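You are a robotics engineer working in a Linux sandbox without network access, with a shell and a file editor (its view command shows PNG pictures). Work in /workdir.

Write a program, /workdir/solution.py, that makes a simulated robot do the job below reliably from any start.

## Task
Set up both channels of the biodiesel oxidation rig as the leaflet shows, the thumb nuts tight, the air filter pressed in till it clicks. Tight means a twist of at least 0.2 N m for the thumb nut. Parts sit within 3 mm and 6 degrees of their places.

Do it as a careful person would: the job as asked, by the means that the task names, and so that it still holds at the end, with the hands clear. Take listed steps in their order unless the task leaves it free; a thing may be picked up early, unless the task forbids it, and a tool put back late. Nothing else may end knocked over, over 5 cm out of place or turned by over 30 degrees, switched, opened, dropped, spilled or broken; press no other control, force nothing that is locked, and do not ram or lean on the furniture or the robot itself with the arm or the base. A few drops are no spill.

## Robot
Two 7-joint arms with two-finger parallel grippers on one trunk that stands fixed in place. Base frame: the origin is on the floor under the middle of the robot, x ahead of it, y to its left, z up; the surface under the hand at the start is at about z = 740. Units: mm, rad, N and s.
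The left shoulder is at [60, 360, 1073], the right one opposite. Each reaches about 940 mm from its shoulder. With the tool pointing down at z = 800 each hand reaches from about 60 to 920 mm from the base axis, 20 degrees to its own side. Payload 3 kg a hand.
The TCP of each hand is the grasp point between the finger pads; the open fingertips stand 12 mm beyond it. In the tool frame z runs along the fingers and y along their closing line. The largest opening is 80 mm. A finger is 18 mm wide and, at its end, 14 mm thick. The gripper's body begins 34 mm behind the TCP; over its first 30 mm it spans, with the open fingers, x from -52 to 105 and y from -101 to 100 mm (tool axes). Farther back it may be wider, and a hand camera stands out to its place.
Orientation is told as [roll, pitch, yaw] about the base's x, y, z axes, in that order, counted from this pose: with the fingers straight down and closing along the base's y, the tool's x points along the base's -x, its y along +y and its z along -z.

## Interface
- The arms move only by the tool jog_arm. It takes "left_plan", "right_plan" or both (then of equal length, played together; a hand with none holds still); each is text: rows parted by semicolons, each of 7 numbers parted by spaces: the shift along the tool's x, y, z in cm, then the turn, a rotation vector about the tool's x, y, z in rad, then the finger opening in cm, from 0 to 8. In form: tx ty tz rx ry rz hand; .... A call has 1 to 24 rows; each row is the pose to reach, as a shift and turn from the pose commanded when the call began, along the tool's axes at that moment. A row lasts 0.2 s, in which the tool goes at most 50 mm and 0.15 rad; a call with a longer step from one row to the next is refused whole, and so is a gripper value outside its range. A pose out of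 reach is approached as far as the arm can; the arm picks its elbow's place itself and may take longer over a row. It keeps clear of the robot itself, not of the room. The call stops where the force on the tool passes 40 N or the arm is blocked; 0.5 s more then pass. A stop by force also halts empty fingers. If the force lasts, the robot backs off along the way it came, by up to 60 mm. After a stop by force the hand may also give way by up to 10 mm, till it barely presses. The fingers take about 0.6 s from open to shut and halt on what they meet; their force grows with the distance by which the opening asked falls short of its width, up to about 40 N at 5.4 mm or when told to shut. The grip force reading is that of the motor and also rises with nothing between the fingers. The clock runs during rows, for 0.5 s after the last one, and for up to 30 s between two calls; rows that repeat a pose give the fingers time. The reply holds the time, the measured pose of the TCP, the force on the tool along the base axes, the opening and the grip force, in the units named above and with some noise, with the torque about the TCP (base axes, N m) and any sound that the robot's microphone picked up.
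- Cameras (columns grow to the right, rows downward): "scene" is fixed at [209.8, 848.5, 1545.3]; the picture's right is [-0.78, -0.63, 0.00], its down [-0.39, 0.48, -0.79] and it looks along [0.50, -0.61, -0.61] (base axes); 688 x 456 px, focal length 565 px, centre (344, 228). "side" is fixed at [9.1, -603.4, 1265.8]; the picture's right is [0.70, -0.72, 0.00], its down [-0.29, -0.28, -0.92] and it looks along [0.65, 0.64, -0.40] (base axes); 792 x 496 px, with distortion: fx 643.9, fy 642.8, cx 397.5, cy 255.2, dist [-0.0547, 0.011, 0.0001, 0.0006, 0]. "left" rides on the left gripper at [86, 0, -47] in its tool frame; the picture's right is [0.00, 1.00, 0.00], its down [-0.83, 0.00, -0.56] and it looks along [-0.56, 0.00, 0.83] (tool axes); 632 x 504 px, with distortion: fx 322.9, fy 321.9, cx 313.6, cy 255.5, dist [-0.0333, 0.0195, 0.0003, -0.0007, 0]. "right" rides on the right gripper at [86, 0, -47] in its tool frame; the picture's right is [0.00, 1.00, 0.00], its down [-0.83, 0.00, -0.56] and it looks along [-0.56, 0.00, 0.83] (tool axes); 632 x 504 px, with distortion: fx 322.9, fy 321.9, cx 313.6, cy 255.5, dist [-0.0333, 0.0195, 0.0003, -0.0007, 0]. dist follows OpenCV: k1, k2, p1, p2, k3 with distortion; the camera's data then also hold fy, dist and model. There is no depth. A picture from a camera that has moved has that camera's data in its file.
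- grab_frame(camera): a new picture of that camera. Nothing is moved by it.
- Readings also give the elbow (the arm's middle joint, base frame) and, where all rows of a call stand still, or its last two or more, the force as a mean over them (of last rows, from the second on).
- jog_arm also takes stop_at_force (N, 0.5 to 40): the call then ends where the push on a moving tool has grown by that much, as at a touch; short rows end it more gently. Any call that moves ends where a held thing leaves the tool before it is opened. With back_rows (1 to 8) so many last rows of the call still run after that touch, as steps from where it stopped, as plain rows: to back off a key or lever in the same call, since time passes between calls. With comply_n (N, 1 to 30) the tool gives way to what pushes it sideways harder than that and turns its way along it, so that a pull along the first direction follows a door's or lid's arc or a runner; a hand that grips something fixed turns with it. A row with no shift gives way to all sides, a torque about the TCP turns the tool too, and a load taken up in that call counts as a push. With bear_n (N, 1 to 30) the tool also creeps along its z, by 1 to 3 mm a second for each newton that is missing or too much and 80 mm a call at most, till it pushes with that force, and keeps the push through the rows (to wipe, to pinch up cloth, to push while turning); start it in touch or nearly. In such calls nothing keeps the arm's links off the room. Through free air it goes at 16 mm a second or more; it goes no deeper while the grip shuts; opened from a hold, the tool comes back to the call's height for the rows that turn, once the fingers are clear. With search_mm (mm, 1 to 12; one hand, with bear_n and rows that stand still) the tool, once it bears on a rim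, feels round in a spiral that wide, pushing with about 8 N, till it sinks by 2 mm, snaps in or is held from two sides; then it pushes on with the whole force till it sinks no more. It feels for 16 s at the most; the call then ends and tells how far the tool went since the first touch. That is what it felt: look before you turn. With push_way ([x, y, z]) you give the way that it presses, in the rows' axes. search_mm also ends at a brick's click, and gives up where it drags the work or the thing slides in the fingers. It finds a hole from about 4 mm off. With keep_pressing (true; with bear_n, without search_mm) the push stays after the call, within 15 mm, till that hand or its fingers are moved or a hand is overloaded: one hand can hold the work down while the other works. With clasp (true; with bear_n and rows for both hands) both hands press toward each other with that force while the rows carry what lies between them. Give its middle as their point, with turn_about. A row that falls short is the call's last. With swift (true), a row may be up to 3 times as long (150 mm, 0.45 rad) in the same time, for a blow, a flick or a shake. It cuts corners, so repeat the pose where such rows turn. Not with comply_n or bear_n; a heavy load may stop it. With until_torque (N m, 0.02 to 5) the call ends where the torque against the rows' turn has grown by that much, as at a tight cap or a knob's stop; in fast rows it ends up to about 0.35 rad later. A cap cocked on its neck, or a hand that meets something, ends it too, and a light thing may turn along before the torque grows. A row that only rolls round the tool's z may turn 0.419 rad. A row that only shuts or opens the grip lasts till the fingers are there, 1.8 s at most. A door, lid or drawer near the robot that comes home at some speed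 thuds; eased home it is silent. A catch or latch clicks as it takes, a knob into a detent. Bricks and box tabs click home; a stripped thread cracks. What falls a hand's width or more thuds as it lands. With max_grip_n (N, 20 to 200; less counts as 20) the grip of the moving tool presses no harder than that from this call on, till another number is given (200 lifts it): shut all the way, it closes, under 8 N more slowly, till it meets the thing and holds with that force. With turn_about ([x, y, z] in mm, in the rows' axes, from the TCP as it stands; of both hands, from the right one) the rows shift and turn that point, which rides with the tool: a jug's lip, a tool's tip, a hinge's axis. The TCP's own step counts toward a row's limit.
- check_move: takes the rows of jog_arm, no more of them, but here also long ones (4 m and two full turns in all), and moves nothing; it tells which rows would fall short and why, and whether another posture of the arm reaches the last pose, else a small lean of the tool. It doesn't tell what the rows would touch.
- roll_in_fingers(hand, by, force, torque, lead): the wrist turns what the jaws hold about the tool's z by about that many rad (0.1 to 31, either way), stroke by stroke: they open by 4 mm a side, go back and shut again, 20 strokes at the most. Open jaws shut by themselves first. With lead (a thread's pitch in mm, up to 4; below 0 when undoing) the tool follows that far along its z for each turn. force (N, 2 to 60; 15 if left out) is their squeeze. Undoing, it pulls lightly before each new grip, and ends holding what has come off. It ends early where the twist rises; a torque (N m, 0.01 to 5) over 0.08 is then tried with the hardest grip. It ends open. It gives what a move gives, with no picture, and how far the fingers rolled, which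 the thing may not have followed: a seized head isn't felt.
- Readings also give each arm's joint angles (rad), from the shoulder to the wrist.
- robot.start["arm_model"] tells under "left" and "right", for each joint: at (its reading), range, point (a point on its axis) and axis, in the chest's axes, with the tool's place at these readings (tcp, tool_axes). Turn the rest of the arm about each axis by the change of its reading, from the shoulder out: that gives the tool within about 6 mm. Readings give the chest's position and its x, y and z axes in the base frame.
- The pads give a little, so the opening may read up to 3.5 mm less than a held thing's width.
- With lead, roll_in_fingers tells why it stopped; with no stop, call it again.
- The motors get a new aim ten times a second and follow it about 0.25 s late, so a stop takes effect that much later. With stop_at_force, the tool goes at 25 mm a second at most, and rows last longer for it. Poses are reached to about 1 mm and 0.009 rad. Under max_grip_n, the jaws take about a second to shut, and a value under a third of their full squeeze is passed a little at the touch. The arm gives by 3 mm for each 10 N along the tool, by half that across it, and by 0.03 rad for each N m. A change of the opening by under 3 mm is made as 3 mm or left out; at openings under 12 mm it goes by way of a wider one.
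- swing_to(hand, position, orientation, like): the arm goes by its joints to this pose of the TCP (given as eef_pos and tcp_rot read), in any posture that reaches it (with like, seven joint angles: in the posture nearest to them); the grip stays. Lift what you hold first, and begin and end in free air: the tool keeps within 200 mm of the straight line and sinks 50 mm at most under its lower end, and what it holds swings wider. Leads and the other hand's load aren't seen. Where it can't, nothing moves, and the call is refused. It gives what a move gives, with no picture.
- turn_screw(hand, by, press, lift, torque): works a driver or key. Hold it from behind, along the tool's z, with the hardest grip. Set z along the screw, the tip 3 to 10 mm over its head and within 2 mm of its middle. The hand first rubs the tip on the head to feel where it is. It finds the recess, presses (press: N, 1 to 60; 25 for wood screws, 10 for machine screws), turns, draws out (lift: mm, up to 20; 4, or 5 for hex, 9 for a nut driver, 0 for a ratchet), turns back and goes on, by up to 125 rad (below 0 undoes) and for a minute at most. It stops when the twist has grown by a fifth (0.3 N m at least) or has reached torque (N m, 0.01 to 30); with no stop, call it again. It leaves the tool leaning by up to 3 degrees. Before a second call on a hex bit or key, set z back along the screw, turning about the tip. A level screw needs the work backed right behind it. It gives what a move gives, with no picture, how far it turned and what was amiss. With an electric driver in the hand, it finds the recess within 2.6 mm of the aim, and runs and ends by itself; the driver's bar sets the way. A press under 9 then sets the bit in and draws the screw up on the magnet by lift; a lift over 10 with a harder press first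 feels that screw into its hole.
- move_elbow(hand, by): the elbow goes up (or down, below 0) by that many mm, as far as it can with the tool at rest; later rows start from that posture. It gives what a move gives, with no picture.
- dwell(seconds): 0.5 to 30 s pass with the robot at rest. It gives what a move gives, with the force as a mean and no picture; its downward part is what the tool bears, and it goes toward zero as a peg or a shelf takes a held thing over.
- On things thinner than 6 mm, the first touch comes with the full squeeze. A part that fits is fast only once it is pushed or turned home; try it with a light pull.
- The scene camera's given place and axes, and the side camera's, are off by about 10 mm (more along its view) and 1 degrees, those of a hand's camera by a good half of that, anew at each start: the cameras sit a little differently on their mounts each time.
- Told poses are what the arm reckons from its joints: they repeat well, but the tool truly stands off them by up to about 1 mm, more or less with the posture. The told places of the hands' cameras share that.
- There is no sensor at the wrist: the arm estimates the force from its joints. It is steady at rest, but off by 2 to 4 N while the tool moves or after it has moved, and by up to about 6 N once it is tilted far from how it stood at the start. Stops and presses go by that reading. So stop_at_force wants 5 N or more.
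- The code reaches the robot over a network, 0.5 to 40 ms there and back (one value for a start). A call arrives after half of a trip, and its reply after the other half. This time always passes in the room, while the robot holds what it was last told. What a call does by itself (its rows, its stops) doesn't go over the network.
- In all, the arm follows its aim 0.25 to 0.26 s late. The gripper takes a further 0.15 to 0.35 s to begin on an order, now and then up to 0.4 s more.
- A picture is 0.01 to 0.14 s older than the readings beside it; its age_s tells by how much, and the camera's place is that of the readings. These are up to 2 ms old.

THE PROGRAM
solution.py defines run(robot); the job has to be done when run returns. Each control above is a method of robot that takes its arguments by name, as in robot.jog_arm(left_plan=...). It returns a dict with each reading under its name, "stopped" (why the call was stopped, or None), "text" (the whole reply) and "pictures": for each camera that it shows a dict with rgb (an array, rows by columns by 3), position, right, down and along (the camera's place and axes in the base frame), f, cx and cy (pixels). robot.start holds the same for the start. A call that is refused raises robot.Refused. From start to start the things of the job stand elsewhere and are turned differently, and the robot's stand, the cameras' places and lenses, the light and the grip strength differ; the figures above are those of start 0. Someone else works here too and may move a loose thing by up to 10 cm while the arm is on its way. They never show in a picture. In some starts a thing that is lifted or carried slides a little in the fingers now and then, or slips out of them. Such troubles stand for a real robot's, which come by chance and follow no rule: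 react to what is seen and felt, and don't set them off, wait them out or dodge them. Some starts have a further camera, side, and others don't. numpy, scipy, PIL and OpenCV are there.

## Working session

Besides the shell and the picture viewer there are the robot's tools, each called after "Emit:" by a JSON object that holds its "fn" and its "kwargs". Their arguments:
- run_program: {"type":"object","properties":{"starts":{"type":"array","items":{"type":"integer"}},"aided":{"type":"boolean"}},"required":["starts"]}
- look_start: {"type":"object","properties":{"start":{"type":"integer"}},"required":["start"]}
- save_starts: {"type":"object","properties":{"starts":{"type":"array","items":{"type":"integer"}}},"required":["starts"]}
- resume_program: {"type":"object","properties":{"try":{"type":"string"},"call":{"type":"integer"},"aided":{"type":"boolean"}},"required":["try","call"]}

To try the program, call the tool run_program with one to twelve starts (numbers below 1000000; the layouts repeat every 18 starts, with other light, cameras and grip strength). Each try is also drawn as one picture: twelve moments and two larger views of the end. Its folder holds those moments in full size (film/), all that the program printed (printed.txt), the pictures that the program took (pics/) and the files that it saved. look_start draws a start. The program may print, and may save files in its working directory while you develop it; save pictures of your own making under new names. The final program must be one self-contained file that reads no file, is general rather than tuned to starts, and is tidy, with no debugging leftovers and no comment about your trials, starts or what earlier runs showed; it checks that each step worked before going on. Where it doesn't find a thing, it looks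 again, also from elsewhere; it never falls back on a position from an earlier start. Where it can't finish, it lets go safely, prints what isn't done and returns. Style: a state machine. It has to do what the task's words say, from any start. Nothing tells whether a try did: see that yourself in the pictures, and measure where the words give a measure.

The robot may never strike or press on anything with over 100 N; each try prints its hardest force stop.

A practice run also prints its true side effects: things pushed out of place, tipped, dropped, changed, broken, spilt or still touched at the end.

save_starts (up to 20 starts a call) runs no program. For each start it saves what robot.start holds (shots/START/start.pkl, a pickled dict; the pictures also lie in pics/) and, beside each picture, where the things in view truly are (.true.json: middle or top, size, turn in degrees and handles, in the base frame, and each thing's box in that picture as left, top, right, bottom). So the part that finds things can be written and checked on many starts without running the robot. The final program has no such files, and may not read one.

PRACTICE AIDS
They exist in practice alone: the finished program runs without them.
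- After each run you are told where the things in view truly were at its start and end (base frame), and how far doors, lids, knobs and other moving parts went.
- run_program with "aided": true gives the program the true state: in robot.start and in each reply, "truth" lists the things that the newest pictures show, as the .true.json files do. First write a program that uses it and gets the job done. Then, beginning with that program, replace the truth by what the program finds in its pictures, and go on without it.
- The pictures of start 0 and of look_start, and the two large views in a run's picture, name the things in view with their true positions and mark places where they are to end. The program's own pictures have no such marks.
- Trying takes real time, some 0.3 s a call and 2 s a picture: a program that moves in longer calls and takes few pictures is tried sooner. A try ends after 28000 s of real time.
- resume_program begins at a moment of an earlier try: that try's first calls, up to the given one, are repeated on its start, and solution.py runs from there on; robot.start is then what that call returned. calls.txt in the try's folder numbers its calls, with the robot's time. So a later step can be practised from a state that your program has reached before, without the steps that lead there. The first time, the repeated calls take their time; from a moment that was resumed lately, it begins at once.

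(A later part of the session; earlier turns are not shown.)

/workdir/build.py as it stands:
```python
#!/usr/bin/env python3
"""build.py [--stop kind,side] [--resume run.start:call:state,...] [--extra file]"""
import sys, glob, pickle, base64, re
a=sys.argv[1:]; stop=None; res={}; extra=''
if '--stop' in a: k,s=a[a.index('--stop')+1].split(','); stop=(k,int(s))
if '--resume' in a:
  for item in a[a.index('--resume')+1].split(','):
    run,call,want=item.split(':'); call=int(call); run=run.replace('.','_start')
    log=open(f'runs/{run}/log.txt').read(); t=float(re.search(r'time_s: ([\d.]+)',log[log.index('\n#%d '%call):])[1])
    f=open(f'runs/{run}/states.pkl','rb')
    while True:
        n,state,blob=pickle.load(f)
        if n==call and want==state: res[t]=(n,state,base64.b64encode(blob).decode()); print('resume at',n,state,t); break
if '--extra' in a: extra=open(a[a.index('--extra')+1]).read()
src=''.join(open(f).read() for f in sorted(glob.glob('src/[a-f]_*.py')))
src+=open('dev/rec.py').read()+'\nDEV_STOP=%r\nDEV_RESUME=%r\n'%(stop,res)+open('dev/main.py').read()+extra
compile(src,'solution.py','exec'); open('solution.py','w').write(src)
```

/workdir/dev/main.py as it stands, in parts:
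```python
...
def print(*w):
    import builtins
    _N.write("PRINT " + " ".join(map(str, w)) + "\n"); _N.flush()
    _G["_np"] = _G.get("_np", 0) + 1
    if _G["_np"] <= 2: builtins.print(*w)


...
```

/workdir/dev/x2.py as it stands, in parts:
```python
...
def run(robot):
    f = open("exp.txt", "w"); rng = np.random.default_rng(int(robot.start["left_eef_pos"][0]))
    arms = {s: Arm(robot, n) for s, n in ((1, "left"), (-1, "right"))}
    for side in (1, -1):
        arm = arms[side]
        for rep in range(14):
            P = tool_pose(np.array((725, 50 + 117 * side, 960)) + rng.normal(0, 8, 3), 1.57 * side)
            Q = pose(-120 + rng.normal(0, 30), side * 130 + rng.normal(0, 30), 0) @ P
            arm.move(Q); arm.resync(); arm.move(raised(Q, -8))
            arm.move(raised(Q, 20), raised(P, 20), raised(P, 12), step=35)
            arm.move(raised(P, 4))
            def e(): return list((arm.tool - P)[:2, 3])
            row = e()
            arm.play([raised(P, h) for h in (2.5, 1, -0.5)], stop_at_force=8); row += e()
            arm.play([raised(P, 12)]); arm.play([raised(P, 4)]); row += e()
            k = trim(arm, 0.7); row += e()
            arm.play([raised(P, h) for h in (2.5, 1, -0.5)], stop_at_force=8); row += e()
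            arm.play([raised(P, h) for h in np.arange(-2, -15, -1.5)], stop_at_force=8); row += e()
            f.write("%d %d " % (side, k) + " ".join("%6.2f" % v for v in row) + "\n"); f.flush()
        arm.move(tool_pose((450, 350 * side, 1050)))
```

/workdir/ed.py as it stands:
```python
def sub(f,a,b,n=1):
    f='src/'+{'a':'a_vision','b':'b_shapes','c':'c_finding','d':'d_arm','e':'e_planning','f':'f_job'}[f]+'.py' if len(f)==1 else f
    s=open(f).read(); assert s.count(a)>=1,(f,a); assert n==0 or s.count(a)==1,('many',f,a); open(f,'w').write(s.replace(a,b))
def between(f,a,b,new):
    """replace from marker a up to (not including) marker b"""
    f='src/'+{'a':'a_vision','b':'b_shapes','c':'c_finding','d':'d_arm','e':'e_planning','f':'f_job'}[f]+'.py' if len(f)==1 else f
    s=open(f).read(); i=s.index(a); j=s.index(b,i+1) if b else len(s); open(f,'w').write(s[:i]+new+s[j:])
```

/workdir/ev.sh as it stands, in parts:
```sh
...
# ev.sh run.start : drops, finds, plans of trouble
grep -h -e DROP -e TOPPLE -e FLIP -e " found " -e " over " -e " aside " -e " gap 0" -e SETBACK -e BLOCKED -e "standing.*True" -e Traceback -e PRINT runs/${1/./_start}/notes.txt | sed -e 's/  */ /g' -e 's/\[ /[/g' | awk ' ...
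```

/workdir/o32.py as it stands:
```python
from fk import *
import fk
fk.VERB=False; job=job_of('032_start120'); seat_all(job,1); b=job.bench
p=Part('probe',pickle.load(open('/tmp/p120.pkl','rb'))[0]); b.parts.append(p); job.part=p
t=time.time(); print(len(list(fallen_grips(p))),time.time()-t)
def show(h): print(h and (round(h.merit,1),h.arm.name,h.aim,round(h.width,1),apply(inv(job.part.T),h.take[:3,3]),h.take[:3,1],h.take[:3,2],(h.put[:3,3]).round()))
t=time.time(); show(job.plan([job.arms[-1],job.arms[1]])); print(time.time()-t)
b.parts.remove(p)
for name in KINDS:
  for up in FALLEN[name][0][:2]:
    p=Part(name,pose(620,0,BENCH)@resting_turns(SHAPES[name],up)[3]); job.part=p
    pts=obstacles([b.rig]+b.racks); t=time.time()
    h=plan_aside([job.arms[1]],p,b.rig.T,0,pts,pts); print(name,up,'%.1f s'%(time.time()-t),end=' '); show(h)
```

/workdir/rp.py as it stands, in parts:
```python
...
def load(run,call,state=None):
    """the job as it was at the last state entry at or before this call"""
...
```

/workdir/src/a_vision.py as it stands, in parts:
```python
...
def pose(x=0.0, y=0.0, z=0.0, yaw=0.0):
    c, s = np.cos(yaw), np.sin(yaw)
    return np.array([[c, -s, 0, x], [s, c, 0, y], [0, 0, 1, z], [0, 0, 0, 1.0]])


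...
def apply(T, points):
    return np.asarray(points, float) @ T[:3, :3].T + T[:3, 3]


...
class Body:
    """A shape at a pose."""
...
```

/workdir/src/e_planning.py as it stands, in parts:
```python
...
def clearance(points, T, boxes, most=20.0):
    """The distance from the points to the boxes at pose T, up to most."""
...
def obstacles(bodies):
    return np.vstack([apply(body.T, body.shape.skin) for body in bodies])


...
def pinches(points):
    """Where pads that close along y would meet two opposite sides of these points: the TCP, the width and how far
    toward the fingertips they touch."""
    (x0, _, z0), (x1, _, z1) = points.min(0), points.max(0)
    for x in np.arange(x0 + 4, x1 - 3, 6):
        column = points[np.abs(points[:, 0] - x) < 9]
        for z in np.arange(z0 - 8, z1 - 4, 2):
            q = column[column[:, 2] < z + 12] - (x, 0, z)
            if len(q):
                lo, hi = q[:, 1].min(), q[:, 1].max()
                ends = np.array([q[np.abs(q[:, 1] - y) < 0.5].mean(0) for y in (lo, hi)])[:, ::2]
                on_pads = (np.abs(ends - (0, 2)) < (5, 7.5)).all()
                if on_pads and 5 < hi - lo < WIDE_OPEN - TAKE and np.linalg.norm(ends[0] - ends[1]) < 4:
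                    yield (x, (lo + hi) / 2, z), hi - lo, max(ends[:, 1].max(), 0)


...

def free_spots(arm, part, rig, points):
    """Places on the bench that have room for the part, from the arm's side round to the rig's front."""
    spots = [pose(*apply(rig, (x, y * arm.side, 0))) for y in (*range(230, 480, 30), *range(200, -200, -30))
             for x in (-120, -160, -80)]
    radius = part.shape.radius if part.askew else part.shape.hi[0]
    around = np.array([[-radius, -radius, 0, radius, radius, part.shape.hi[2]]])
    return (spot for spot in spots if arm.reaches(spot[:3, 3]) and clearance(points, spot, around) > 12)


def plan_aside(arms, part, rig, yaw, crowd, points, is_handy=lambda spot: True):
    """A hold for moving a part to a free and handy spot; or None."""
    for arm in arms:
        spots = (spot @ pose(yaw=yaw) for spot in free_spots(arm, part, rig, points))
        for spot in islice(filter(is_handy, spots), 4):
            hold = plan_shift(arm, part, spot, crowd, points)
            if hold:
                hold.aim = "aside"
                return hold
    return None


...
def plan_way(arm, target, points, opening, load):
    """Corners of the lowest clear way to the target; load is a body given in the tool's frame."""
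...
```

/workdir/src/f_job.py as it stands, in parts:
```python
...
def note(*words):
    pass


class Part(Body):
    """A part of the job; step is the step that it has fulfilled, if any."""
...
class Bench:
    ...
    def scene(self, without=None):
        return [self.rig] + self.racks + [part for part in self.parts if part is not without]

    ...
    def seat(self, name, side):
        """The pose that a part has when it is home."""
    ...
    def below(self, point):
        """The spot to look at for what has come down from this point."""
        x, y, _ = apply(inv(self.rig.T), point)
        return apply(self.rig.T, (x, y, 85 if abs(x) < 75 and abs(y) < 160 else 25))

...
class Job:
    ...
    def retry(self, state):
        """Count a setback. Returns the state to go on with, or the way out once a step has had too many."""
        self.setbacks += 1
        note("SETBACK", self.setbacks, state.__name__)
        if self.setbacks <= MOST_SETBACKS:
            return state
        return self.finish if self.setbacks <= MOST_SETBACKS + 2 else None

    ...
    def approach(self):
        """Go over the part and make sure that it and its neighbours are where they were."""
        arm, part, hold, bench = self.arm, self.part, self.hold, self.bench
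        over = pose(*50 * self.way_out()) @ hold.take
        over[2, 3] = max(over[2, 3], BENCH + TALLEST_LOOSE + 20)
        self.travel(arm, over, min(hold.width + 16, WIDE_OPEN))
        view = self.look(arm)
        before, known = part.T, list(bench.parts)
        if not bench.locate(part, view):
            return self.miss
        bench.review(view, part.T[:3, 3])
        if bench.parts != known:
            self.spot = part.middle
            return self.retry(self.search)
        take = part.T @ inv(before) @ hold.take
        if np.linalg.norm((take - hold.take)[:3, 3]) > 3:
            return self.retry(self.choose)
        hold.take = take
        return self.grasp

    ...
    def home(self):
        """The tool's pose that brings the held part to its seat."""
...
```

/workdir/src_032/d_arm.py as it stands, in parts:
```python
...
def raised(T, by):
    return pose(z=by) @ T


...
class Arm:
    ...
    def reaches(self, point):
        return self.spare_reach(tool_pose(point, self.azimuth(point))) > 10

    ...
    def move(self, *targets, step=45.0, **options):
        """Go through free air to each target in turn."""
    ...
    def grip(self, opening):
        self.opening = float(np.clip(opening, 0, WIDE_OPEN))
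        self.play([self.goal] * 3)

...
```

```bash
cd /workdir && python3 - <<'EOF'
from ed import *
sub('e','q = column[column[:, 2] < z + 12] - (x, 0, z)','q = column[column[:, 2] < z + 16] - (x, 0, z)')
between('e','def free_spots(','def plan_aside(','''def free_spots(arm, part, rig, points):
    """Places on the bench that have room for the part, from the arm's side round to the rig's front.

    For a fallen part, which takes more room to pick up, the freest ones come first.
    """
    spots = [pose(*apply(rig, (x, y * arm.side, 0))) for y in (*range(230, 480, 30), *range(200, -200, -30))
             for x in (-120, -160, -80)]
    radius, ample = (part.shape.radius, 60) if part.askew else (part.shape.hi[0], 13)
    around = np.array([[-radius, -radius, 0, radius, radius, part.shape.hi[2]]])
    rated = [(clearance(points, spot, around, ample), spot) for spot in spots if arm.reaches(spot[:3, 3])]
    return [spot for room, spot in sorted(rated, key=lambda pair: -pair[0]) if room > 12]


''')
sub('f','''            self.spot = part.middle
            return self.retry(self.search)''','''            self.spot = bench.below(part.middle)
            return self.retry(self.search)''')
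EOF
sed -i 's/pose(620,0,BENCH)/pose(540,40,BENCH)/' o32.py; python3 o32.py; cat dev/main.py
```

```text
11436 1.271437168121338
(np.float64(-3.3), 'right', 'aside', np.float64(13.9), array([ 7.08,  0.  , 46.43]), array([-0.99, -0.12, -0.  ]), array([ 0.,  0., -1.]), array([ 602., -432.,  754.]))
11.68164873123169
filter (1, 0, 0) 1.9 s (np.float64(8.9), 'left', 'aside', 22, array([ 2.49,  0.07, 30.  ]), array([-0.66,  0.75, -0.03]), array([ 0.02, -0.02, -1.  ]), array([564., 281., 753.]))
probe (1, 0, 0) 1.3 s (np.float64(6.2), 'left', 'aside', 14, array([ 6.13, -0.08, 38.  ]), array([ 0.45, -0.89, -0.01]), array([-0.01,  0.01, -1.  ]), array([560., 279., 753.]))
sleeve (1, 0, 0.07) 3.3 s (np.float64(9.5), 'left', 'aside', 40, array([ 0.,  0., 22.]), array([-0.61,  0.79, -0.03]), array([ 0.02, -0.02, -1.  ]), array([570., 286., 761.]))
sleeve (0, 0, -1) 5.4 s (np.float64(9.9), 'left', 'aside', 40, array([ 0.,  0., 22.]), array([ 0.34,  0.94, -0.  ]), array([-0., -0., -1.]), array([564., 281., 776.]))
tube (1, 0, 0) 6.6 s (np.float64(9.6), 'left', 'aside', 32, array([ 0., -0., 60.]), array([-0.31,  0.95, -0.03]), array([ 0.01, -0.03, -1.  ]), array([605., 341., 756.]))
cup (1, 0, 0) 4.5 s (np.float64(9.5), 'left', 'aside', 50, array([ 0.,  0., 24.]), array([-0.44,  0.9 , -0.03]), array([ 0.01, -0.03, -1.  ]), array([574., 316., 765.]))
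cup (0, 0, -1) 6.6 s (np.float64(9.9), 'left', 'aside', 50, array([ 0.,  0., 24.]), array([ 0.34,  0.94, -0.  ]), array([-0., -0., -1.]), array([564., 311., 786.]))
cover (0.24, 0, -0.97) 2.0 s (np.float64(8.4), 'left', 'aside', 42, array([ 0.,  0., -6.]), array([ 0.66,  0.71, -0.23]), array([-0.2 , -0.13, -0.97]), array([617., 319., 767.]))
head (0, 0, -1) 1.4 s (np.float64(9.8), 'left', 'aside', 24, array([ 0.,  0., -6.]), array([ 0.65,  0.76, -0.  ]), array([-0., -0., -1.]), array([574., 289., 761.]))
nut (0, 0, -1) 1.3 s (np.float64(9.9), 'left', 'aside', 26, array([0. , 0. , 0.5]), array([ 0.34,  0.94, -0.  ]), array([-0., -0., -1.]), array([604., 281., 753.]))
lance (0, 1, 0) 4.5 s (np.float64(6.0), 'left', 'aside', 59.7, array([ 25. ,   6.8, 108. ]), array([0.95, 0.31, 0.  ]), array([ 0.,  0., -1.]), array([575., 308., 752.]))
lance (0, -1, 0) 4.7 s (np.float64(5.9), 'left', 'aside', 59.7, array([ 25. ,  -6.8, 108. ]), array([0.95, 0.31, 0.  ]), array([ 0.,  0., -1.]), array([554., 374., 752.]))
electrode (1, 0, 0) 2.9 s (np.float64(7.9), 'left', 'aside', 12, array([ 4.44,  0.13, 46.  ]), array([-0.42,  0.91, -0.03]), array([ 0.01, -0.03, -1.  ]), array([561., 280., 753.]))
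bridge (0, 1, 0) 1.2 s (np.float64(6.0), 'left', 'aside', 65.7, array([ 0. ,  6.8, 17. ]), array([0.87, 0.49, 0.  ]), array([ 0.,  0., -1.]), array([559., 291., 752.]))

import io, base64, traceback
np.set_printoptions(precision=2, suppress=True, linewidth=220)
_G = globals(); _N = None; _R = None


class _P(pickle.Pickler):
    def persistent_id(self, o):
        if isinstance(o, Recorder): return ("robot",)
        if isinstance(o, type) and _G.get(o.__name__) is o: return ("class", o.__name__)
        if isinstance(o, Shape):
            for k, v in SHAPES.items():
                if v is o: return ("shape", k)
        if isinstance(o, Kind):
            for k, v in KINDS.items():
                if v is o: return ("kind", k)
        if isinstance(o, View): return ("none",)
        if isinstance(o, dict) and "pictures" in o and o["pictures"]: return ("none",)


class _U(pickle.Unpickler):
    def persistent_load(self, p):
        return {"robot": lambda: _R, "class": lambda: _G[p[1]], "shape": lambda: SHAPES[p[1]], "kind": lambda: KINDS[p[1]], "none": lambda: None}[p[0]]()


def note(*w):
    if w[0] == "STATE":
        job = w[2]
        b = io.BytesIO(); _P(b, 4).dump(job)
        with open("states.pkl", "ab") as f: pickle.dump((_R.n, w[1], b.getvalue()), f)
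        if w[1] == "choose":
            _N.write("=== %s call %d t=%.0f\n" % (job.todo[:1], _R.n, _R.t)); _N.flush()
            if job.todo and (job.todo[0] == DEV_STOP): job.todo = []
            return
        w = ("--", w[1])
    _N.write("%4d " % _R.n + " ".join("%.2f" % x if isinstance(x, float) else str(x) for x in w).replace("np.float64", "").replace("array", "") + "\n"); _N.flush()


def print(*w):
    import builtins
    _N.write("PRINT " + " ".join(map(str, w)) + "\n"); _N.flush()
    _G["_np"] = _G.get("_np", 0) + 1
    if _G["_np"] <= 2: builtins.print(*w)


def run(robot):
    global _N, _R
    _R = Recorder(robot); _N = open("notes.txt", "w")
    try:
        if DEV_RESUME:
            n, state, blob = DEV_RESUME[min(DEV_RESUME, key=lambda t: abs(t - robot.start["time_s"]))]
            _R.n = n
            job = _U(io.BytesIO(base64.b64decode(blob))).load()
            for k, v in vars(Job(_Blank(robot))).items():
                if not hasattr(job, k): setattr(job, k, v)
            job.run(getattr(job, state))
        else:
            Job(_R).run()
    except Exception:
        _N.write(traceback.format_exc()); _N.flush(); print(traceback.format_exc()[-600:])


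class _Blank:
    def __init__(self, robot):
        p = dict(position=[0, 0, 0], right=[1, 0, 0], down=[0, 1, 0], along=[0, 0, 1])
        self.start = dict(robot.start, pictures=dict(left=p, right=p), arm_model={n: dict(point=[[0, 0, 0]]) for n in ("left", "right")})
        for n in ("left", "right"):
            for k, v in (("_eef_pos", [0, 0, 0]), ("_tcp_rot", [0, 0, 0]), ("_finger_gap", 0), ("_force", [0, 0, 0]), ("_grasp_force", 0)): self.start.setdefault(n + k, v)
        self.start.setdefault("chest position", [0, 0, 0])
```

```bash
cd /workdir && python3 - <<'EOF'
import pickle,json
W={}
firsts=[0,1,2,4,6,8,10,12,14,16,17,9]
for s in range(12):
    d=pickle.load(open(f'shots/{s}/start.pkl','rb')); W[round(d['left_eef_pos'][0])]=firsts[s]; print(s,d['left_eef_pos'],firsts[s])
assert len(W)==12
open('dev/rigdrop.py','w').write('''
FIRSTS=%r
COUNT=3
_carry, _choose = Job.carry, Job.choose; _DONE = set(); _rng = None
def _first(self):
    x = self.robot.start["left_eef_pos"][0]
    return FIRSTS[min(FIRSTS, key=lambda k: abs(k - x))]
def choose(self):
    first = _first(self)
    while self.todo and self.todo[0][0] == "nut" and not first - 1 < STEPS.index(self.todo[0]) < first + COUNT:
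        p = Part("nut", self.bench.seat(*self.todo[0])); p.step = self.todo.pop(0); self.bench.parts.append(p)
    if self.todo and STEPS.index(self.todo[0]) >= first + COUNT: self.todo = []
    return _choose(self)
Job.choose = choose
def carry(self):
    global _rng
    if _rng is None: _rng = np.random.default_rng(int(abs(self.bench.rig.T[0, 3]) * 1000))
    step, arm, part = self.todo[0], self.arm, self.part
    if step in _DONE or self.setbacks > 2 or STEPS.index(step) < _first(self): return _carry(self)
    _DONE.add(step)
    target = raised(self.home(), part.kind.entries[0] + 12)
    arm.local = arm.frame
    corners = plan_way(arm, target, obstacles(self.bench.scene(part)), arm.opening, Body(part.shape, self.held))
    poses = [arm.goal]
    for c in corners: poses += arm.way(poses[-1], c, 8) + [c]
    def over(T):
        x, y, _ = apply(inv(self.bench.rig.T) @ T @ self.held, part.shape.middle)
        return -65 < x < 75 and abs(y) < 160
    ks = [k for k, T in enumerate(poses) if over(T)]
    k = ks[int(_rng.integers(len(ks)))]
    arm.move(*[c for c in corners if any(c is T for T in poses[:k])], poses[k], step=35)
    note("DROP", part.name, apply(inv(self.bench.rig.T) @ arm.tool @ self.held, (0, 0, 0)))
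    arm.load = None; arm.grip(min(self.hold.width + 12, 80)); arm.move(raised(arm.goal, 30))
    raise Slipped
Job.carry = carry
'''%W)
EOF
python3 build.py --extra dev/rigdrop.py
```

```text
0 [601.5, 224.9, 1118.8] 0
1 [469.3, 250.6, 1064.4] 1
2 [628.2, 265.3, 1115.0] 2
3 [576.3, 297.6, 1146.0] 4
4 [522.2, 248.2, 1130.8] 6
5 [501.8, 262.4, 1155.2] 8
6 [485.3, 227.7, 1143.7] 10
7 [528.5, 245.8, 1150.8] 12
8 [573.3, 284.0, 1050.2] 14
9 [543.9, 191.7, 1096.7] 16
10 [615.4, 325.0, 1069.3] 17
11 [475.4, 232.0, 1142.7] 9
```

Emit:
{"fn": "run_program", "kwargs": {"starts": [0,1,2,3,4,5,6,7]}}

```text
start 0: the program ran to its end; ended at 576 s after 140 calls; force stops 0; side effects: none; picture: runs/036_start0/film.png
truly, at the start (base frame, mm): heat sleeve middle [668.0, 232.0, 769.0], turned -104.0 degrees; reaction tube middle [775.0, 407.0, 806.0], turned -90.0 degrees; measuring cup middle [609.0, 402.0, 775.0], turned -86.0 degrees; cup cover middle [580.0, 318.0, 752.0], turned -95.0 degrees; tube head middle [568.0, 178.0, 747.0], turned 124.0 degrees; air lance middle [780.0, 300.0, 817.0], turned 0.0 degrees; electrode middle [757.0, -160.0, 788.0], turned -90.0 degrees; vapour bridge middle [807.0, -190.0, 796.0], turned -90.0 degrees; heat sleeve middle [686.0, -180.0, 769.0], turned -109.0 degrees; reaction tube middle [775.0, 347.0, 806.0], turned -90.0 degrees; measuring cup middle [596.0, -307.0, 775.0], turned -93.0 degrees; cup cover middle [591.0, -207.0, 752.0], turned 109.0 degrees; tube head middle [605.0, -97.0, 747.0], turned -49.0 degrees; air lance middle [780.0, 258.0, 817.0], turned 0.0 degrees; electrode middle [757.0, -210.0, 788.0], turned -90.0 degrees; vapour bridge middle [807.0, -290.0, 796.0], turned -90.0 degrees
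truly, at the end (base frame, mm): heat sleeve middle [694.0, 247.0, 769.0], turned -107.0 degrees; reaction tube middle [775.0, 407.0, 806.0], turned -90.0 degrees; measuring cup middle [609.0, 402.0, 775.0], turned -86.0 degrees; cup cover middle [580.0, 318.0, 752.0], turned -95.0 degrees; tube head middle [568.0, 178.0, 747.0], turned 124.0 degrees; air lance middle [780.0, 300.0, 817.0], turned 0.0 degrees; electrode middle [757.0, -160.0, 788.0], turned -90.0 degrees; vapour bridge middle [807.0, -190.0, 796.0], turned -90.0 degrees; heat sleeve middle [645.0, -360.0, 769.0], turned -125.0 degrees; reaction tube middle [775.0, 347.0, 806.0], turned -90.0 degrees; measuring cup middle [596.0, -307.0, 775.0], turned -93.0 degrees; cup cover middle [591.0, -207.0, 752.0], turned 109.0 degrees; tube head middle [566.0, 502.0, 747.0], turned 91.0 degrees; air lance middle [780.0, 258.0, 817.0], turned 0.0 degrees; electrode middle [757.0, -210.0, 788.0], turned -90.0 degrees; vapour bridge middle [807.0, -290.0, 796.0], turned -90.0 degrees
Not done: the air filter
Not done: the temperature probe

start 1: the program ran to its end; ended at 1426 s after 371 calls; force stops 0; side effects: none; picture: runs/036_start1/film.png
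truly, at the start (base frame, mm): heat sleeve middle [688.0, 245.0, 769.0], turned -97.0 degrees; reaction tube middle [775.0, 407.0, 806.0], turned -90.0 degrees; measuring cup middle [652.0, 408.0, 775.0], turned -83.0 degrees; cup cover middle [592.0, 290.0, 752.0], turned -106.0 degrees; tube head middle [563.0, 179.0, 747.0], turned 111.0 degrees; air lance middle [780.0, 300.0, 817.0], turned 0.0 degrees; electrode middle [757.0, -160.0, 788.0], turned -90.0 degrees; vapour bridge middle [807.0, -190.0, 796.0], turned -90.0 degrees; heat sleeve middle [682.0, -164.0, 769.0], turned -86.0 degrees; reaction tube middle [775.0, 347.0, 806.0], turned -90.0 degrees; measuring cup middle [635.0, -313.0, 775.0], turned -94.0 degrees; cup cover middle [590.0, -179.0, 752.0], turned 67.0 degrees; tube head middle [586.0, -79.0, 747.0], turned -89.0 degrees; air lance middle [780.0, 258.0, 817.0], turned 0.0 degrees; electrode middle [757.0, -210.0, 788.0], turned -90.0 degrees; vapour bridge middle [807.0, -290.0, 796.0], turned -90.0 degrees
truly, at the end (base frame, mm): heat sleeve middle [725.0, 7.0, 779.0], turned -93.0 degrees; reaction tube middle [775.0, 407.0, 806.0], turned -90.0 degrees; measuring cup middle [652.0, 408.0, 775.0], turned -83.0 degrees; cup cover middle [592.0, 290.0, 752.0], turned -106.0 degrees; tube head middle [563.0, 179.0, 747.0], turned 111.0 degrees; air lance middle [780.0, 300.0, 817.0], turned 0.0 degrees; electrode middle [757.0, -160.0, 788.0], turned -90.0 degrees; vapour bridge middle [807.0, -190.0, 796.0], turned -90.0 degrees; heat sleeve middle [218.0, 14.0, 67.0], turned -9.0 degrees; reaction tube middle [775.0, 347.0, 806.0], turned -90.0 degrees; measuring cup middle [635.0, -313.0, 775.0], turned -94.0 degrees; cup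 cover middle [590.0, -179.0, 752.0], turned 67.0 degrees; tube head middle [592.0, -112.0, 747.0], turned -61.0 degrees; air lance middle [780.0, 258.0, 817.0], turned 0.0 degrees; electrode middle [757.0, -210.0, 788.0], turned -90.0 degrees; vapour bridge middle [807.0, -290.0, 796.0], turned -90.0 degrees
Not done: the heat sleeve of channel A
Not done: the reaction tube of channel B

start 2: the program ran to its end; ended at 327 s after 147 calls; force stops 0; side effects: none; picture: runs/036_start2/film.png
truly, at the start (base frame, mm): heat sleeve middle [703.0, 276.0, 769.0], turned -101.0 degrees; reaction tube middle [775.0, 407.0, 806.0], turned -90.0 degrees; measuring cup middle [646.0, 418.0, 775.0], turned -111.0 degrees; cup cover middle [612.0, 293.0, 752.0], turned -89.0 degrees; tube head middle [557.0, 164.0, 747.0], turned 91.0 degrees; air lance middle [780.0, 300.0, 817.0], turned 0.0 degrees; electrode middle [757.0, -160.0, 788.0], turned -90.0 degrees; vapour bridge middle [807.0, -190.0, 796.0], turned -90.0 degrees; heat sleeve middle [696.0, -159.0, 769.0], turned -92.0 degrees; reaction tube middle [775.0, 347.0, 806.0], turned -90.0 degrees; measuring cup middle [673.0, -237.0, 775.0], turned -93.0 degrees; cup cover middle [592.0, -223.0, 752.0], turned 95.0 degrees; tube head middle [579.0, -71.0, 747.0], turned -60.0 degrees; air lance middle [780.0, 258.0, 817.0], turned 0.0 degrees; electrode middle [757.0, -210.0, 788.0], turned -90.0 degrees; vapour bridge middle [807.0, -290.0, 796.0], turned -90.0 degrees
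truly, at the end (base frame, mm): heat sleeve middle [725.0, 92.0, 779.0], turned 170.0 degrees; reaction tube middle [725.0, 9.0, 813.0], turned -158.0 degrees; measuring cup middle [646.0, 418.0, 775.0], turned -111.0 degrees; cup cover middle [612.0, 293.0, 752.0], turned -89.0 degrees; tube head middle [557.0, 164.0, 747.0], turned 91.0 degrees; air lance middle [780.0, 300.0, 817.0], turned 0.0 degrees; electrode middle [757.0, -160.0, 788.0], turned -90.0 degrees; vapour bridge middle [807.0, -190.0, 796.0], turned -90.0 degrees; heat sleeve middle [725.0, 9.0, 779.0], turned -46.0 degrees; reaction tube middle [897.0, 189.0, 756.0], turned 135.0 degrees; measuring cup middle [673.0, -237.0, 775.0], turned -93.0 degrees; cup cover middle [592.0, -223.0, 752.0], turned 95.0 degrees; tube head middle [579.0, -71.0, 747.0], turned -60.0 degrees; air lance middle [780.0, 258.0, 817.0], turned 0.0 degrees; electrode middle [757.0, -210.0, 788.0], turned -90.0 degrees; vapour bridge middle [807.0, -290.0, 796.0], turned -90.0 degrees

start 3: the program ran to its end; ended at 432 s after 215 calls; force stops 0; side effects: none; picture: runs/036_start3/film.png
truly, at the start (base frame, mm): heat sleeve middle [680.0, 238.0, 769.0], turned -102.0 degrees; reaction tube middle [775.0, 407.0, 806.0], turned -90.0 degrees; measuring cup middle [643.0, 427.0, 775.0], turned -82.0 degrees; cup cover middle [585.0, 276.0, 752.0], turned -104.0 degrees; tube head middle [558.0, 165.0, 747.0], turned 98.0 degrees; air lance middle [780.0, 300.0, 817.0], turned 0.0 degrees; electrode middle [757.0, -160.0, 788.0], turned -90.0 degrees; vapour bridge middle [807.0, -190.0, 796.0], turned -90.0 degrees; heat sleeve middle [679.0, -149.0, 769.0], turned -83.0 degrees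; reaction tube middle [775.0, 347.0, 806.0], turned -90.0 degrees; measuring cup middle [649.0, -310.0, 775.0], turned -93.0 degrees; cup cover middle [598.0, -186.0, 752.0], turned 85.0 degrees; tube head middle [606.0, -71.0, 747.0], turned -83.0 degrees; air lance middle [780.0, 258.0, 817.0], turned 0.0 degrees; electrode middle [757.0, -210.0, 788.0], turned -90.0 degrees; vapour bridge middle [807.0, -290.0, 796.0], turned -90.0 degrees
truly, at the end (base frame, mm): heat sleeve middle [725.0, 92.0, 779.0], turned 131.0 degrees; reaction tube middle [725.0, 92.0, 813.0], turned 176.0 degrees; measuring cup middle [725.0, 167.0, 830.0], turned -144.0 degrees; cup cover middle [585.0, 276.0, 752.0], turned -104.0 degrees; tube head middle [558.0, 165.0, 747.0], turned 98.0 degrees; air lance middle [780.0, 300.0, 817.0], turned 0.0 degrees; electrode middle [757.0, -160.0, 788.0], turned -90.0 degrees; vapour bridge middle [807.0, -190.0, 796.0], turned -90.0 degrees; heat sleeve middle [725.0, 8.0, 779.0], turned 30.0 degrees; reaction tube middle [725.0, 7.0, 813.0], turned 146.0 degrees; measuring cup middle [649.0, -310.0, 775.0], turned -93.0 degrees; cup cover middle [598.0, -186.0, 752.0], turned 85.0 degrees; tube head middle [606.0, -71.0, 747.0], turned -83.0 degrees; air lance middle [780.0, 258.0, 817.0], turned 0.0 degrees; electrode middle [757.0, -210.0, 788.0], turned -90.0 degrees; vapour bridge middle [807.0, -290.0, 796.0], turned -90.0 degrees

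start 4: the program ran to its end; ended at 1726 s after 469 calls; force stops 0; side effects: ox cup1 on the floor; picture: runs/036_start4/film.png
truly, at the start (base frame, mm): heat sleeve middle [691.0, 228.0, 769.0], turned -117.0 degrees; reaction tube middle [775.0, 407.0, 806.0], turned -90.0 degrees; measuring cup middle [629.0, 396.0, 775.0], turned -110.0 degrees; cup cover middle [607.0, 284.0, 752.0], turned -98.0 degrees; tube head middle [564.0, 177.0, 747.0], turned 90.0 degrees; air lance middle [780.0, 300.0, 817.0], turned 0.0 degrees; electrode middle [757.0, -160.0, 788.0], turned -90.0 degrees; vapour bridge middle [807.0, -190.0, 796.0], turned -90.0 degrees; heat sleeve middle [694.0, -170.0, 769.0], turned -64.0 degrees; reaction tube middle [775.0, 347.0, 806.0], turned -90.0 degrees; measuring cup middle [634.0, -326.0, 775.0], turned -76.0 degrees; cup cover middle [590.0, -180.0, 752.0], turned 102.0 degrees; tube head middle [573.0, -52.0, 747.0], turned -58.0 degrees; air lance middle [780.0, 258.0, 817.0], turned 0.0 degrees; electrode middle [757.0, -210.0, 788.0], turned -90.0 degrees; vapour bridge middle [807.0, -290.0, 796.0], turned -90.0 degrees
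truly, at the end (base frame, mm): heat sleeve middle [726.0, 92.0, 779.0], turned -91.0 degrees; reaction tube middle [725.0, 93.0, 813.0], turned -158.0 degrees; measuring cup middle [726.0, 167.0, 830.0], turned -161.0 degrees; cup cover middle [607.0, 284.0, 752.0], turned -98.0 degrees; tube head middle [564.0, 177.0, 747.0], turned 90.0 degrees; air lance middle [780.0, 300.0, 817.0], turned 0.0 degrees; electrode middle [757.0, -160.0, 788.0], turned -90.0 degrees; vapour bridge middle [807.0, -190.0, 796.0], turned -90.0 degrees; heat sleeve middle [725.0, 8.0, 779.0], turned -18.0 degrees; reaction tube middle [724.0, 8.0, 813.0], turned -75.0 degrees; measuring cup middle [-4531.0, 982.0, 25.0], turned -174.0 degrees; cup cover middle [589.0, -180.0, 752.0], turned 102.0 degrees; tube head middle [573.0, -52.0, 747.0], turned -58.0 degrees; air lance middle [780.0, 258.0, 817.0], turned 0.0 degrees; electrode middle [757.0, -210.0, 788.0], turned -90.0 degrees; vapour bridge middle [807.0, -290.0, 796.0], turned -90.0 degrees
Not done: the measuring cup of channel B
Not done: the cup cover of channel B

start 5: the program ran to its end; ended at 685 s after 303 calls; force stops 0; side effects: none; picture: runs/036_start5/film.png
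truly, at the start (base frame, mm): heat sleeve middle [696.0, 230.0, 769.0], turned -96.0 degrees; reaction tube middle [775.0, 407.0, 806.0], turned -90.0 degrees; measuring cup middle [664.0, 321.0, 775.0], turned -70.0 degrees; cup cover middle [584.0, 336.0, 752.0], turned -93.0 degrees; tube head middle [570.0, 199.0, 747.0], turned 110.0 degrees; air lance middle [780.0, 300.0, 817.0], turned 0.0 degrees; electrode middle [757.0, -160.0, 788.0], turned -90.0 degrees; vapour bridge middle [807.0, -190.0, 796.0], turned -90.0 degrees; heat sleeve middle [702.0, -168.0, 769.0], turned -95.0 degrees; reaction tube middle [775.0, 347.0, 806.0], turned -90.0 degrees; measuring cup middle [655.0, -291.0, 775.0], turned -79.0 degrees; cup cover middle [618.0, -184.0, 752.0], turned 97.0 degrees; tube head middle [563.0, -56.0, 747.0], turned -109.0 degrees; air lance middle [780.0, 258.0, 817.0], turned 0.0 degrees; electrode middle [757.0, -210.0, 788.0], turned -90.0 degrees; vapour bridge middle [807.0, -290.0, 796.0], turned -90.0 degrees
truly, at the end (base frame, mm): heat sleeve middle [725.0, 92.0, 779.0], turned -68.0 degrees; reaction tube middle [724.0, 92.0, 813.0], turned -158.0 degrees; measuring cup middle [726.0, 167.0, 830.0], turned -121.0 degrees; cup cover middle [726.0, 156.0, 870.0], turned -90.0 degrees; tube head middle [693.0, 135.0, 802.0], turned 117.0 degrees; air lance middle [780.0, 300.0, 817.0], turned 0.0 degrees; electrode middle [757.0, -160.0, 788.0], turned -90.0 degrees; vapour bridge middle [807.0, -190.0, 796.0], turned -90.0 degrees; heat sleeve middle [725.0, 8.0, 779.0], turned -50.0 degrees; reaction tube middle [725.0, 7.0, 813.0], turned -75.0 degrees; measuring cup middle [726.0, -67.0, 830.0], turned -37.0 degrees; cup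 cover middle [726.0, -56.0, 870.0], turned 91.0 degrees; tube head middle [724.0, 104.0, 874.0], turned 87.0 degrees; air lance middle [780.0, 258.0, 817.0], turned 0.0 degrees; electrode middle [757.0, -210.0, 788.0], turned -90.0 degrees; vapour bridge middle [807.0, -290.0, 796.0], turned -90.0 degrees

start 6: the program ran to its end; ended at 947 s after 388 calls; force stops 0; side effects: none; picture: runs/036_start6/film.png
truly, at the start (base frame, mm): heat sleeve middle [693.0, 241.0, 769.0], turned -76.0 degrees; reaction tube middle [775.0, 407.0, 806.0], turned -90.0 degrees; measuring cup middle [616.0, 426.0, 775.0], turned -99.0 degrees; cup cover middle [613.0, 332.0, 752.0], turned -94.0 degrees; tube head middle [618.0, 229.0, 747.0], turned 76.0 degrees; air lance middle [780.0, 300.0, 817.0], turned 0.0 degrees; electrode middle [757.0, -160.0, 788.0], turned -90.0 degrees; vapour bridge middle [807.0, -190.0, 796.0], turned -90.0 degrees; heat sleeve middle [659.0, -181.0, 769.0], turned -84.0 degrees; reaction tube middle [775.0, 347.0, 806.0], turned -90.0 degrees; measuring cup middle [683.0, -292.0, 775.0], turned -123.0 degrees; cup cover middle [586.0, -248.0, 752.0], turned 88.0 degrees; tube head middle [559.0, -56.0, 747.0], turned -77.0 degrees; air lance middle [780.0, 258.0, 817.0], turned 0.0 degrees; electrode middle [757.0, -210.0, 788.0], turned -90.0 degrees; vapour bridge middle [807.0, -290.0, 796.0], turned -90.0 degrees
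truly, at the end (base frame, mm): heat sleeve middle [725.0, 92.0, 779.0], turned 154.0 degrees; reaction tube middle [725.0, 92.0, 813.0], turned -160.0 degrees; measuring cup middle [725.0, 167.0, 830.0], turned 126.0 degrees; cup cover middle [725.0, 156.0, 870.0], turned -90.0 degrees; tube head middle [725.0, 104.0, 874.0], turned 89.0 degrees; air lance middle [780.0, 300.0, 817.0], turned 0.0 degrees; electrode middle [757.0, -160.0, 788.0], turned -90.0 degrees; vapour bridge middle [807.0, -190.0, 796.0], turned -90.0 degrees; heat sleeve middle [725.0, 8.0, 779.0], turned -37.0 degrees; reaction tube middle [725.0, 8.0, 813.0], turned -76.0 degrees; measuring cup middle [726.0, -67.0, 830.0], turned -78.0 degrees; cup cover middle [725.0, -56.0, 870.0], turned 90.0 degrees; tube head middle [725.0, -4.0, 874.0], turned -90.0 degrees; air lance middle [780.0, 258.0, 817.0], turned 0.0 degrees; electrode middle [757.0, -210.0, 788.0], turned -90.0 degrees; vapour bridge middle [807.0, -290.0, 796.0], turned -90.0 degrees

start 7: the program ran to its end; ended at 1692 s after 513 calls; force stops 0; side effects: ox nut1 on the floor; picture: runs/036_start7/film.png
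truly, at the start (base frame, mm): heat sleeve middle [662.0, 306.0, 769.0], turned -103.0 degrees; reaction tube middle [775.0, 407.0, 806.0], turned -90.0 degrees; measuring cup middle [570.0, 401.0, 775.0], turned -85.0 degrees; cup cover middle [578.0, 304.0, 752.0], turned -99.0 degrees; tube head middle [561.0, 166.0, 747.0], turned 109.0 degrees; air lance middle [780.0, 300.0, 817.0], turned 0.0 degrees; electrode middle [757.0, -160.0, 788.0], turned -90.0 degrees; vapour bridge middle [807.0, -190.0, 796.0], turned -90.0 degrees; heat sleeve middle [691.0, -188.0, 769.0], turned -116.0 degrees; reaction tube middle [775.0, 347.0, 806.0], turned -90.0 degrees; measuring cup middle [640.0, -299.0, 775.0], turned -114.0 degrees; cup cover middle [600.0, -186.0, 752.0], turned 106.0 degrees; tube head middle [564.0, -77.0, 747.0], turned -89.0 degrees; air lance middle [780.0, 258.0, 817.0], turned 0.0 degrees; electrode middle [757.0, -210.0, 788.0], turned -90.0 degrees; vapour bridge middle [807.0, -290.0, 796.0], turned -90.0 degrees
truly, at the end (base frame, mm): heat sleeve middle [725.0, 92.0, 779.0], turned -160.0 degrees; reaction tube middle [725.0, 92.0, 813.0], turned -158.0 degrees; measuring cup middle [726.0, 167.0, 830.0], turned -142.0 degrees; cup cover middle [725.0, 156.0, 870.0], turned -90.0 degrees; tube head middle [724.0, 104.0, 874.0], turned 90.0 degrees; air lance middle [780.0, 300.0, 817.0], turned 0.0 degrees; electrode middle [757.0, -160.0, 788.0], turned -90.0 degrees; vapour bridge middle [807.0, -190.0, 796.0], turned -90.0 degrees; heat sleeve middle [725.0, 7.0, 779.0], turned -69.0 degrees; reaction tube middle [725.0, 8.0, 813.0], turned -76.0 degrees; measuring cup middle [725.0, -66.0, 830.0], turned -67.0 degrees;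 cup cover middle [725.0, -56.0, 870.0], turned 89.0 degrees; tube head middle [725.0, -5.0, 874.0], turned -91.0 degrees; air lance middle [780.0, 258.0, 817.0], turned 0.0 degrees; electrode middle [757.0, -210.0, 788.0], turned -90.0 degrees; vapour bridge middle [807.0, -290.0, 796.0], turned -90.0 degrees
Not done: the thumb nut of channel A
Not done: the air lance of channel B
```

```bash
cd /workdir; for s in 0 1 2 3 4 5 6 7; do echo "## $s"; grep -E "DROP|found|plan .* (aside|over)|stuck|BLOCKED|Error|PRINT" runs/036_start$s/notes.txt | sed -e 's/  */ /g' | cut -c1-130 | head -24; done
```

```text
## 0
 33 DROP filter [ 35.53 -154.4 158.01]
 41 found filter [ 781.04 -165.43 793.4 ] 1.58
 41 plan nut left aside 6.91 [573.42 50.06 756.05] -0.52 [646.01 279.42 756.05] 1.52 0.00
 53 plan filter right aside -1.23 [ 781.8 -164.28 798.41] 0.10 [565.76 0.86 756.36] 0.10 0.01
 72 plan nut left aside 9.22 [628.19 86.5 756.05] -3.05 [646.23 339.42 756.05] -0.27 0.00
 86 plan head left aside 4.23 [605.02 -96.95 756.93] -2.76 [566.02 502.19 756.93] -0.32 0.20
 98 plan sleeve right aside 9.99 [ 685.39 -180.44 800.05] 0.26 [ 643.69 -360.57 800.05] -0.00 0.00
 115 found filter [ 788.77 -162.39 793.1 ] 1.59
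 121 found filter [ 788.74 -162.41 793.14] 1.58
 127 found filter [ 788.73 -162.42 793.14] 1.58
 133 found filter [ 788.73 -162.37 793.15] 1.59
 139 found filter [ 788.8 -162.39 793.18] 1.58
PRINT Not done: the air filter
PRINT Not done: the temperature probe
PRINT Not done: the heat sleeve of channel B
PRINT Not done: the heat sleeve of channel A
PRINT Not done: the reaction tube of channel B
PRINT Not done: the reaction tube of channel A
PRINT Not done: the measuring cup of channel A
PRINT Not done: the measuring cup of channel B
PRINT Not done: the cup cover of channel B
PRINT Not done: the cup cover of channel A
PRINT Not done: the tube head of channel A
PRINT Not done: the tube head of channel B
## 1
 56 DROP probe [-38.35 -0.22 135.62]
 65 found probe [686.64 50.38 792.25] 0.00
 83 DROP sleeve [-14.19 -94.32 165.9 ]
 91 found sleeve [766.65 245.56 803.57] 1.54
 91 found head [ 592.15 -110.91 747.5 ] 0.00
 91 plan sleeve left aside -4.82 [767.28 235.7 824.33] -1.58 [566.88 510.59 783.01] -1.58 0.40
 101 found sleeve [895.08 444.31 761.62] 1.53
 114 plan sleeve left aside -1.73 [898.45 445.69 781.52] -2.51 [569.62 521.84 781.93] -2.51 0.40
 132 found sleeve [650.55 750.96 761.79] 1.56
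 132 plan sleeve left over 9.83 [643.32 748.97 761.71] 0.27 [643.32 748.97 761.71] 0.27 0.01
 140 found sleeve [861.65 541.09 777.18] 2.24
 140 plan sleeve left over 6.62 [867.4 542.36 781.83] -2.92 [867.4 542.36 781.83] -2.92 0.40
 151 found sleeve [894.07 497.72 761.51] 1.49
 151 plan sleeve left over 4.46 [887.18 513.74 763.27] -1.19 [887.18 513.74 763.27] -1.19 0.29
 212 found sleeve [781.49 243.43 804.08] 1.53
 212 plan sleeve left aside -3.52 [783.47 233.73 824.83] -1.47 [568.23 510.75 782.77] -1.47 0.40
 222 found sleeve [592.56 99.73 774.56] 0.75
 230 found sleeve [810.92 229.71 777.77] 0.43
 236 found sleeve [835.13 402.31 774.48] 0.67
 236 plan sleeve left aside 2.16 [853.28 406.96 789.02] -2.97 [584.4 525.1 789.09] -2.97 0.10
 245 found sleeve [895.4 514.43 776.45] 2.27
 245 plan sleeve left over 6.90 [894.9 508.72 781.3 ] 1.90 [894.9 508.72 781.3 ] 1.90 0.45
 268 found sleeve [844.95 459.74 768.38] 3.13
 268 plan sleeve left over 8.12 [845.03 459.78 775.88] 0.15 [845.03 459.78 775.88] 0.15 0.01
## 2
 70 DROP sleeve [ 0.98 -41.76 103.66]
 79 found sleeve [724.6 7.65 780.18] 0.01
 99 DROP sleeve [ 0.86 42.25 151.51]
 107 found sleeve [724.93 91.73 779.76] 0.01
 125 DROP tube [ 26.21 130.93 165.93]
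 133 found tube [888.29 179.19 755.3 ] 1.60
## 3
 99 DROP tube [ 10.04 29. 165.85]
 107 found tube [711.61 40.89 816.24] 1.60
 107 plan tube right aside -0.36 [664.87 7.67 814.7 ] 0.62 [ 515.98 -452.3 755.61] 0.62 0.20
 120 plan tube right over 8.80 [ 563.73 -419.07 756.35] -2.54 [ 563.73 -419.07 756.35] -2.54 0.01
 131 found tube [ 564.25 -417.28 755.63] 1.56
 131 plan tube right over 9.22 [ 564.29 -417.25 755.63] -2.49 [ 564.29 -417.25 755.63] -2.49 0.01
 170 DROP tube [ 0.22 41.61 135.05]
 178 found tube [724.97 92.19 812.87] 0.00
 196 DROP cup [ -0.37 116.67 75.02]
 204 found cup [725.3 167.23 829.83] 0.00
## 4
 126 DROP cup [ -0.97 116.5 75.19]
 134 found cup [725.17 167.1 830.14] 0.01
 152 DROP cup [ 0.72 -117.12 149.4 ]
 160 found cup [757.74 117.54 819.13] 1.53
 206 found cup [769.22 122.47 819.23] 1.59
 253 found cup [695.33 132.51 820.34] 1.52
 253 plan cup right aside -8.54 [668.33 161.13 818.15] 2.43 [ 577.97 -301.31 764.31] 2.43 0.44
 310 found cup [694.9 132.4 819.8] 1.52
 310 plan cup right aside -7.00 [667.17 160.07 817.46] 2.46 [ 577.24 -302.26 764.44] 2.46 0.44
 368 found cup [689.34 133.91 830.19] 0.00
 389 found cup [780.67 -33.21 819.65] 1.57
 389 plan cup right aside -0.39 [798.74 -43.08 824.64] 2.51 [ 623.04 -339.8 769.93] 2.51 0.20
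 398 found cup [732.87 212.14 833.43] 0.16
 408 found cup [746.8 -46.28 822.4 ] 1.68
 408 plan cup right over 6.31 [757.78 -64.78 826.07] 2.11 [757.78 -64.78 826.07] 2.11 0.40
 417 found cup [694.95 117.28 836.11] 2.23
 417 plan cup right aside 0.20 [677.88 95.86 854.98] 0.77 [ 587.9 -351.35 799.84] 0.77 0.00
 426 found cup [775.49 257.48 893.55] 1.39
 426 plan cup left over 5.11 [774.1 256.17 897.53] -0.25 [774.1 256.17 897.53] -0.25 0.38
 428 plan cup left over 4.10 [776.88 261.14 897.52] -0.26 [776.88 261.14 897.52] -0.26 0.38
 436 found cup [735.57 61.57 830.77] 1.94
 464 found cup [751.78 -16.87 819.78] 1.58
 464 plan cup right aside -7.02 [737.18 -43.32 818.51] 1.17 [ 590.37 -356.38 764.01] 1.17 0.44
PRINT Not done: the measuring cup of channel B
## 5
 157 DROP cover [ -36.11 -159.5 166.54]
 189 found cover [ 662.41 -331.32 752.37] 2.89
 189 plan cover right over 8.73 [ 666.16 -345.67 766.76] -0.08 [ 666.16 -345.67 766.76] -0.08 0.25
 203 found cover [ 630.92 -237.69 752.27] 2.90
 203 plan cover right over 8.54 [ 641.62 -248.06 766.6 ] 0.53 [ 641.62 -248.06 766.6 ] 0.53 0.25
 242 DROP cover [-14.63 135.8 165.69]
 250 found cover [712. 179. 876.4] 0.01
 276 DROP head [-32.5 62.35 166.23]
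 284 found head [693.19 135.14 802.11] 0.19
## 6
 76 found sleeve [ 651.14 -176.37 769.5 ] 0.00
 145 found cup [703.85 357.39 764.65] 1.56
 145 plan cup left aside 3.68 [682.68 357.41 765.5 ] -0.00 [583.87 489.31 765.65] -0.00 0.01
 156 plan cup left over 9.34 [604.65 500.13 763.89] -1.57 [604.65 500.13 763.89] -1.57 0.02
 164 found cup [611.67 488.7 764.2 ] 1.57
 164 plan cup left over 9.33 [611.62 499.75 764.15] -1.57 [611.62 499.75 764.15] -1.57 0.02
 236 plan head left aside 8.68 [615.92 228.85 756.74] -0.31 [603.58 291.84 756.74] -0.07 0.00
 254 DROP head [-26.41 82.38 166.3 ]
 286 found head [535.48 457.21 747.5 ] 0.00
 315 DROP head [ 1.26 -42.05 161.48]
 323 found head [723.36 -5.83 873.09] 0.01
 340 DROP nut [ 0.35 -77.36 164.37]
 348 found nut [723.77 -28.11 895.18] 0.00
 355 BLOCKED row 1 steps farther than a row can; nothing moved None
 367 BLOCKED row 1 steps farther than a row can; nothing moved None
## 7
 172 found cover [607.41 239.32 751.5 ] 0.00
 208 plan head right aside 9.61 [563.31 -77.35 756.77] 0.00 [ 604.04 -192.45 756.77] -0.02 0.00
 244 DROP nut [-61.01 -42.25 162.01]
PRINT Not done: the thumb nut of channel A
PRINT Not done: the air lance of channel B
PRINT Not done: the air lance of channel A
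PRINT Not done: the electrode of channel A
PRINT Not done: the electrode of channel B
PRINT Not done: the vapour bridge of channel A
PRINT Not done: the vapour bridge of channel B
```

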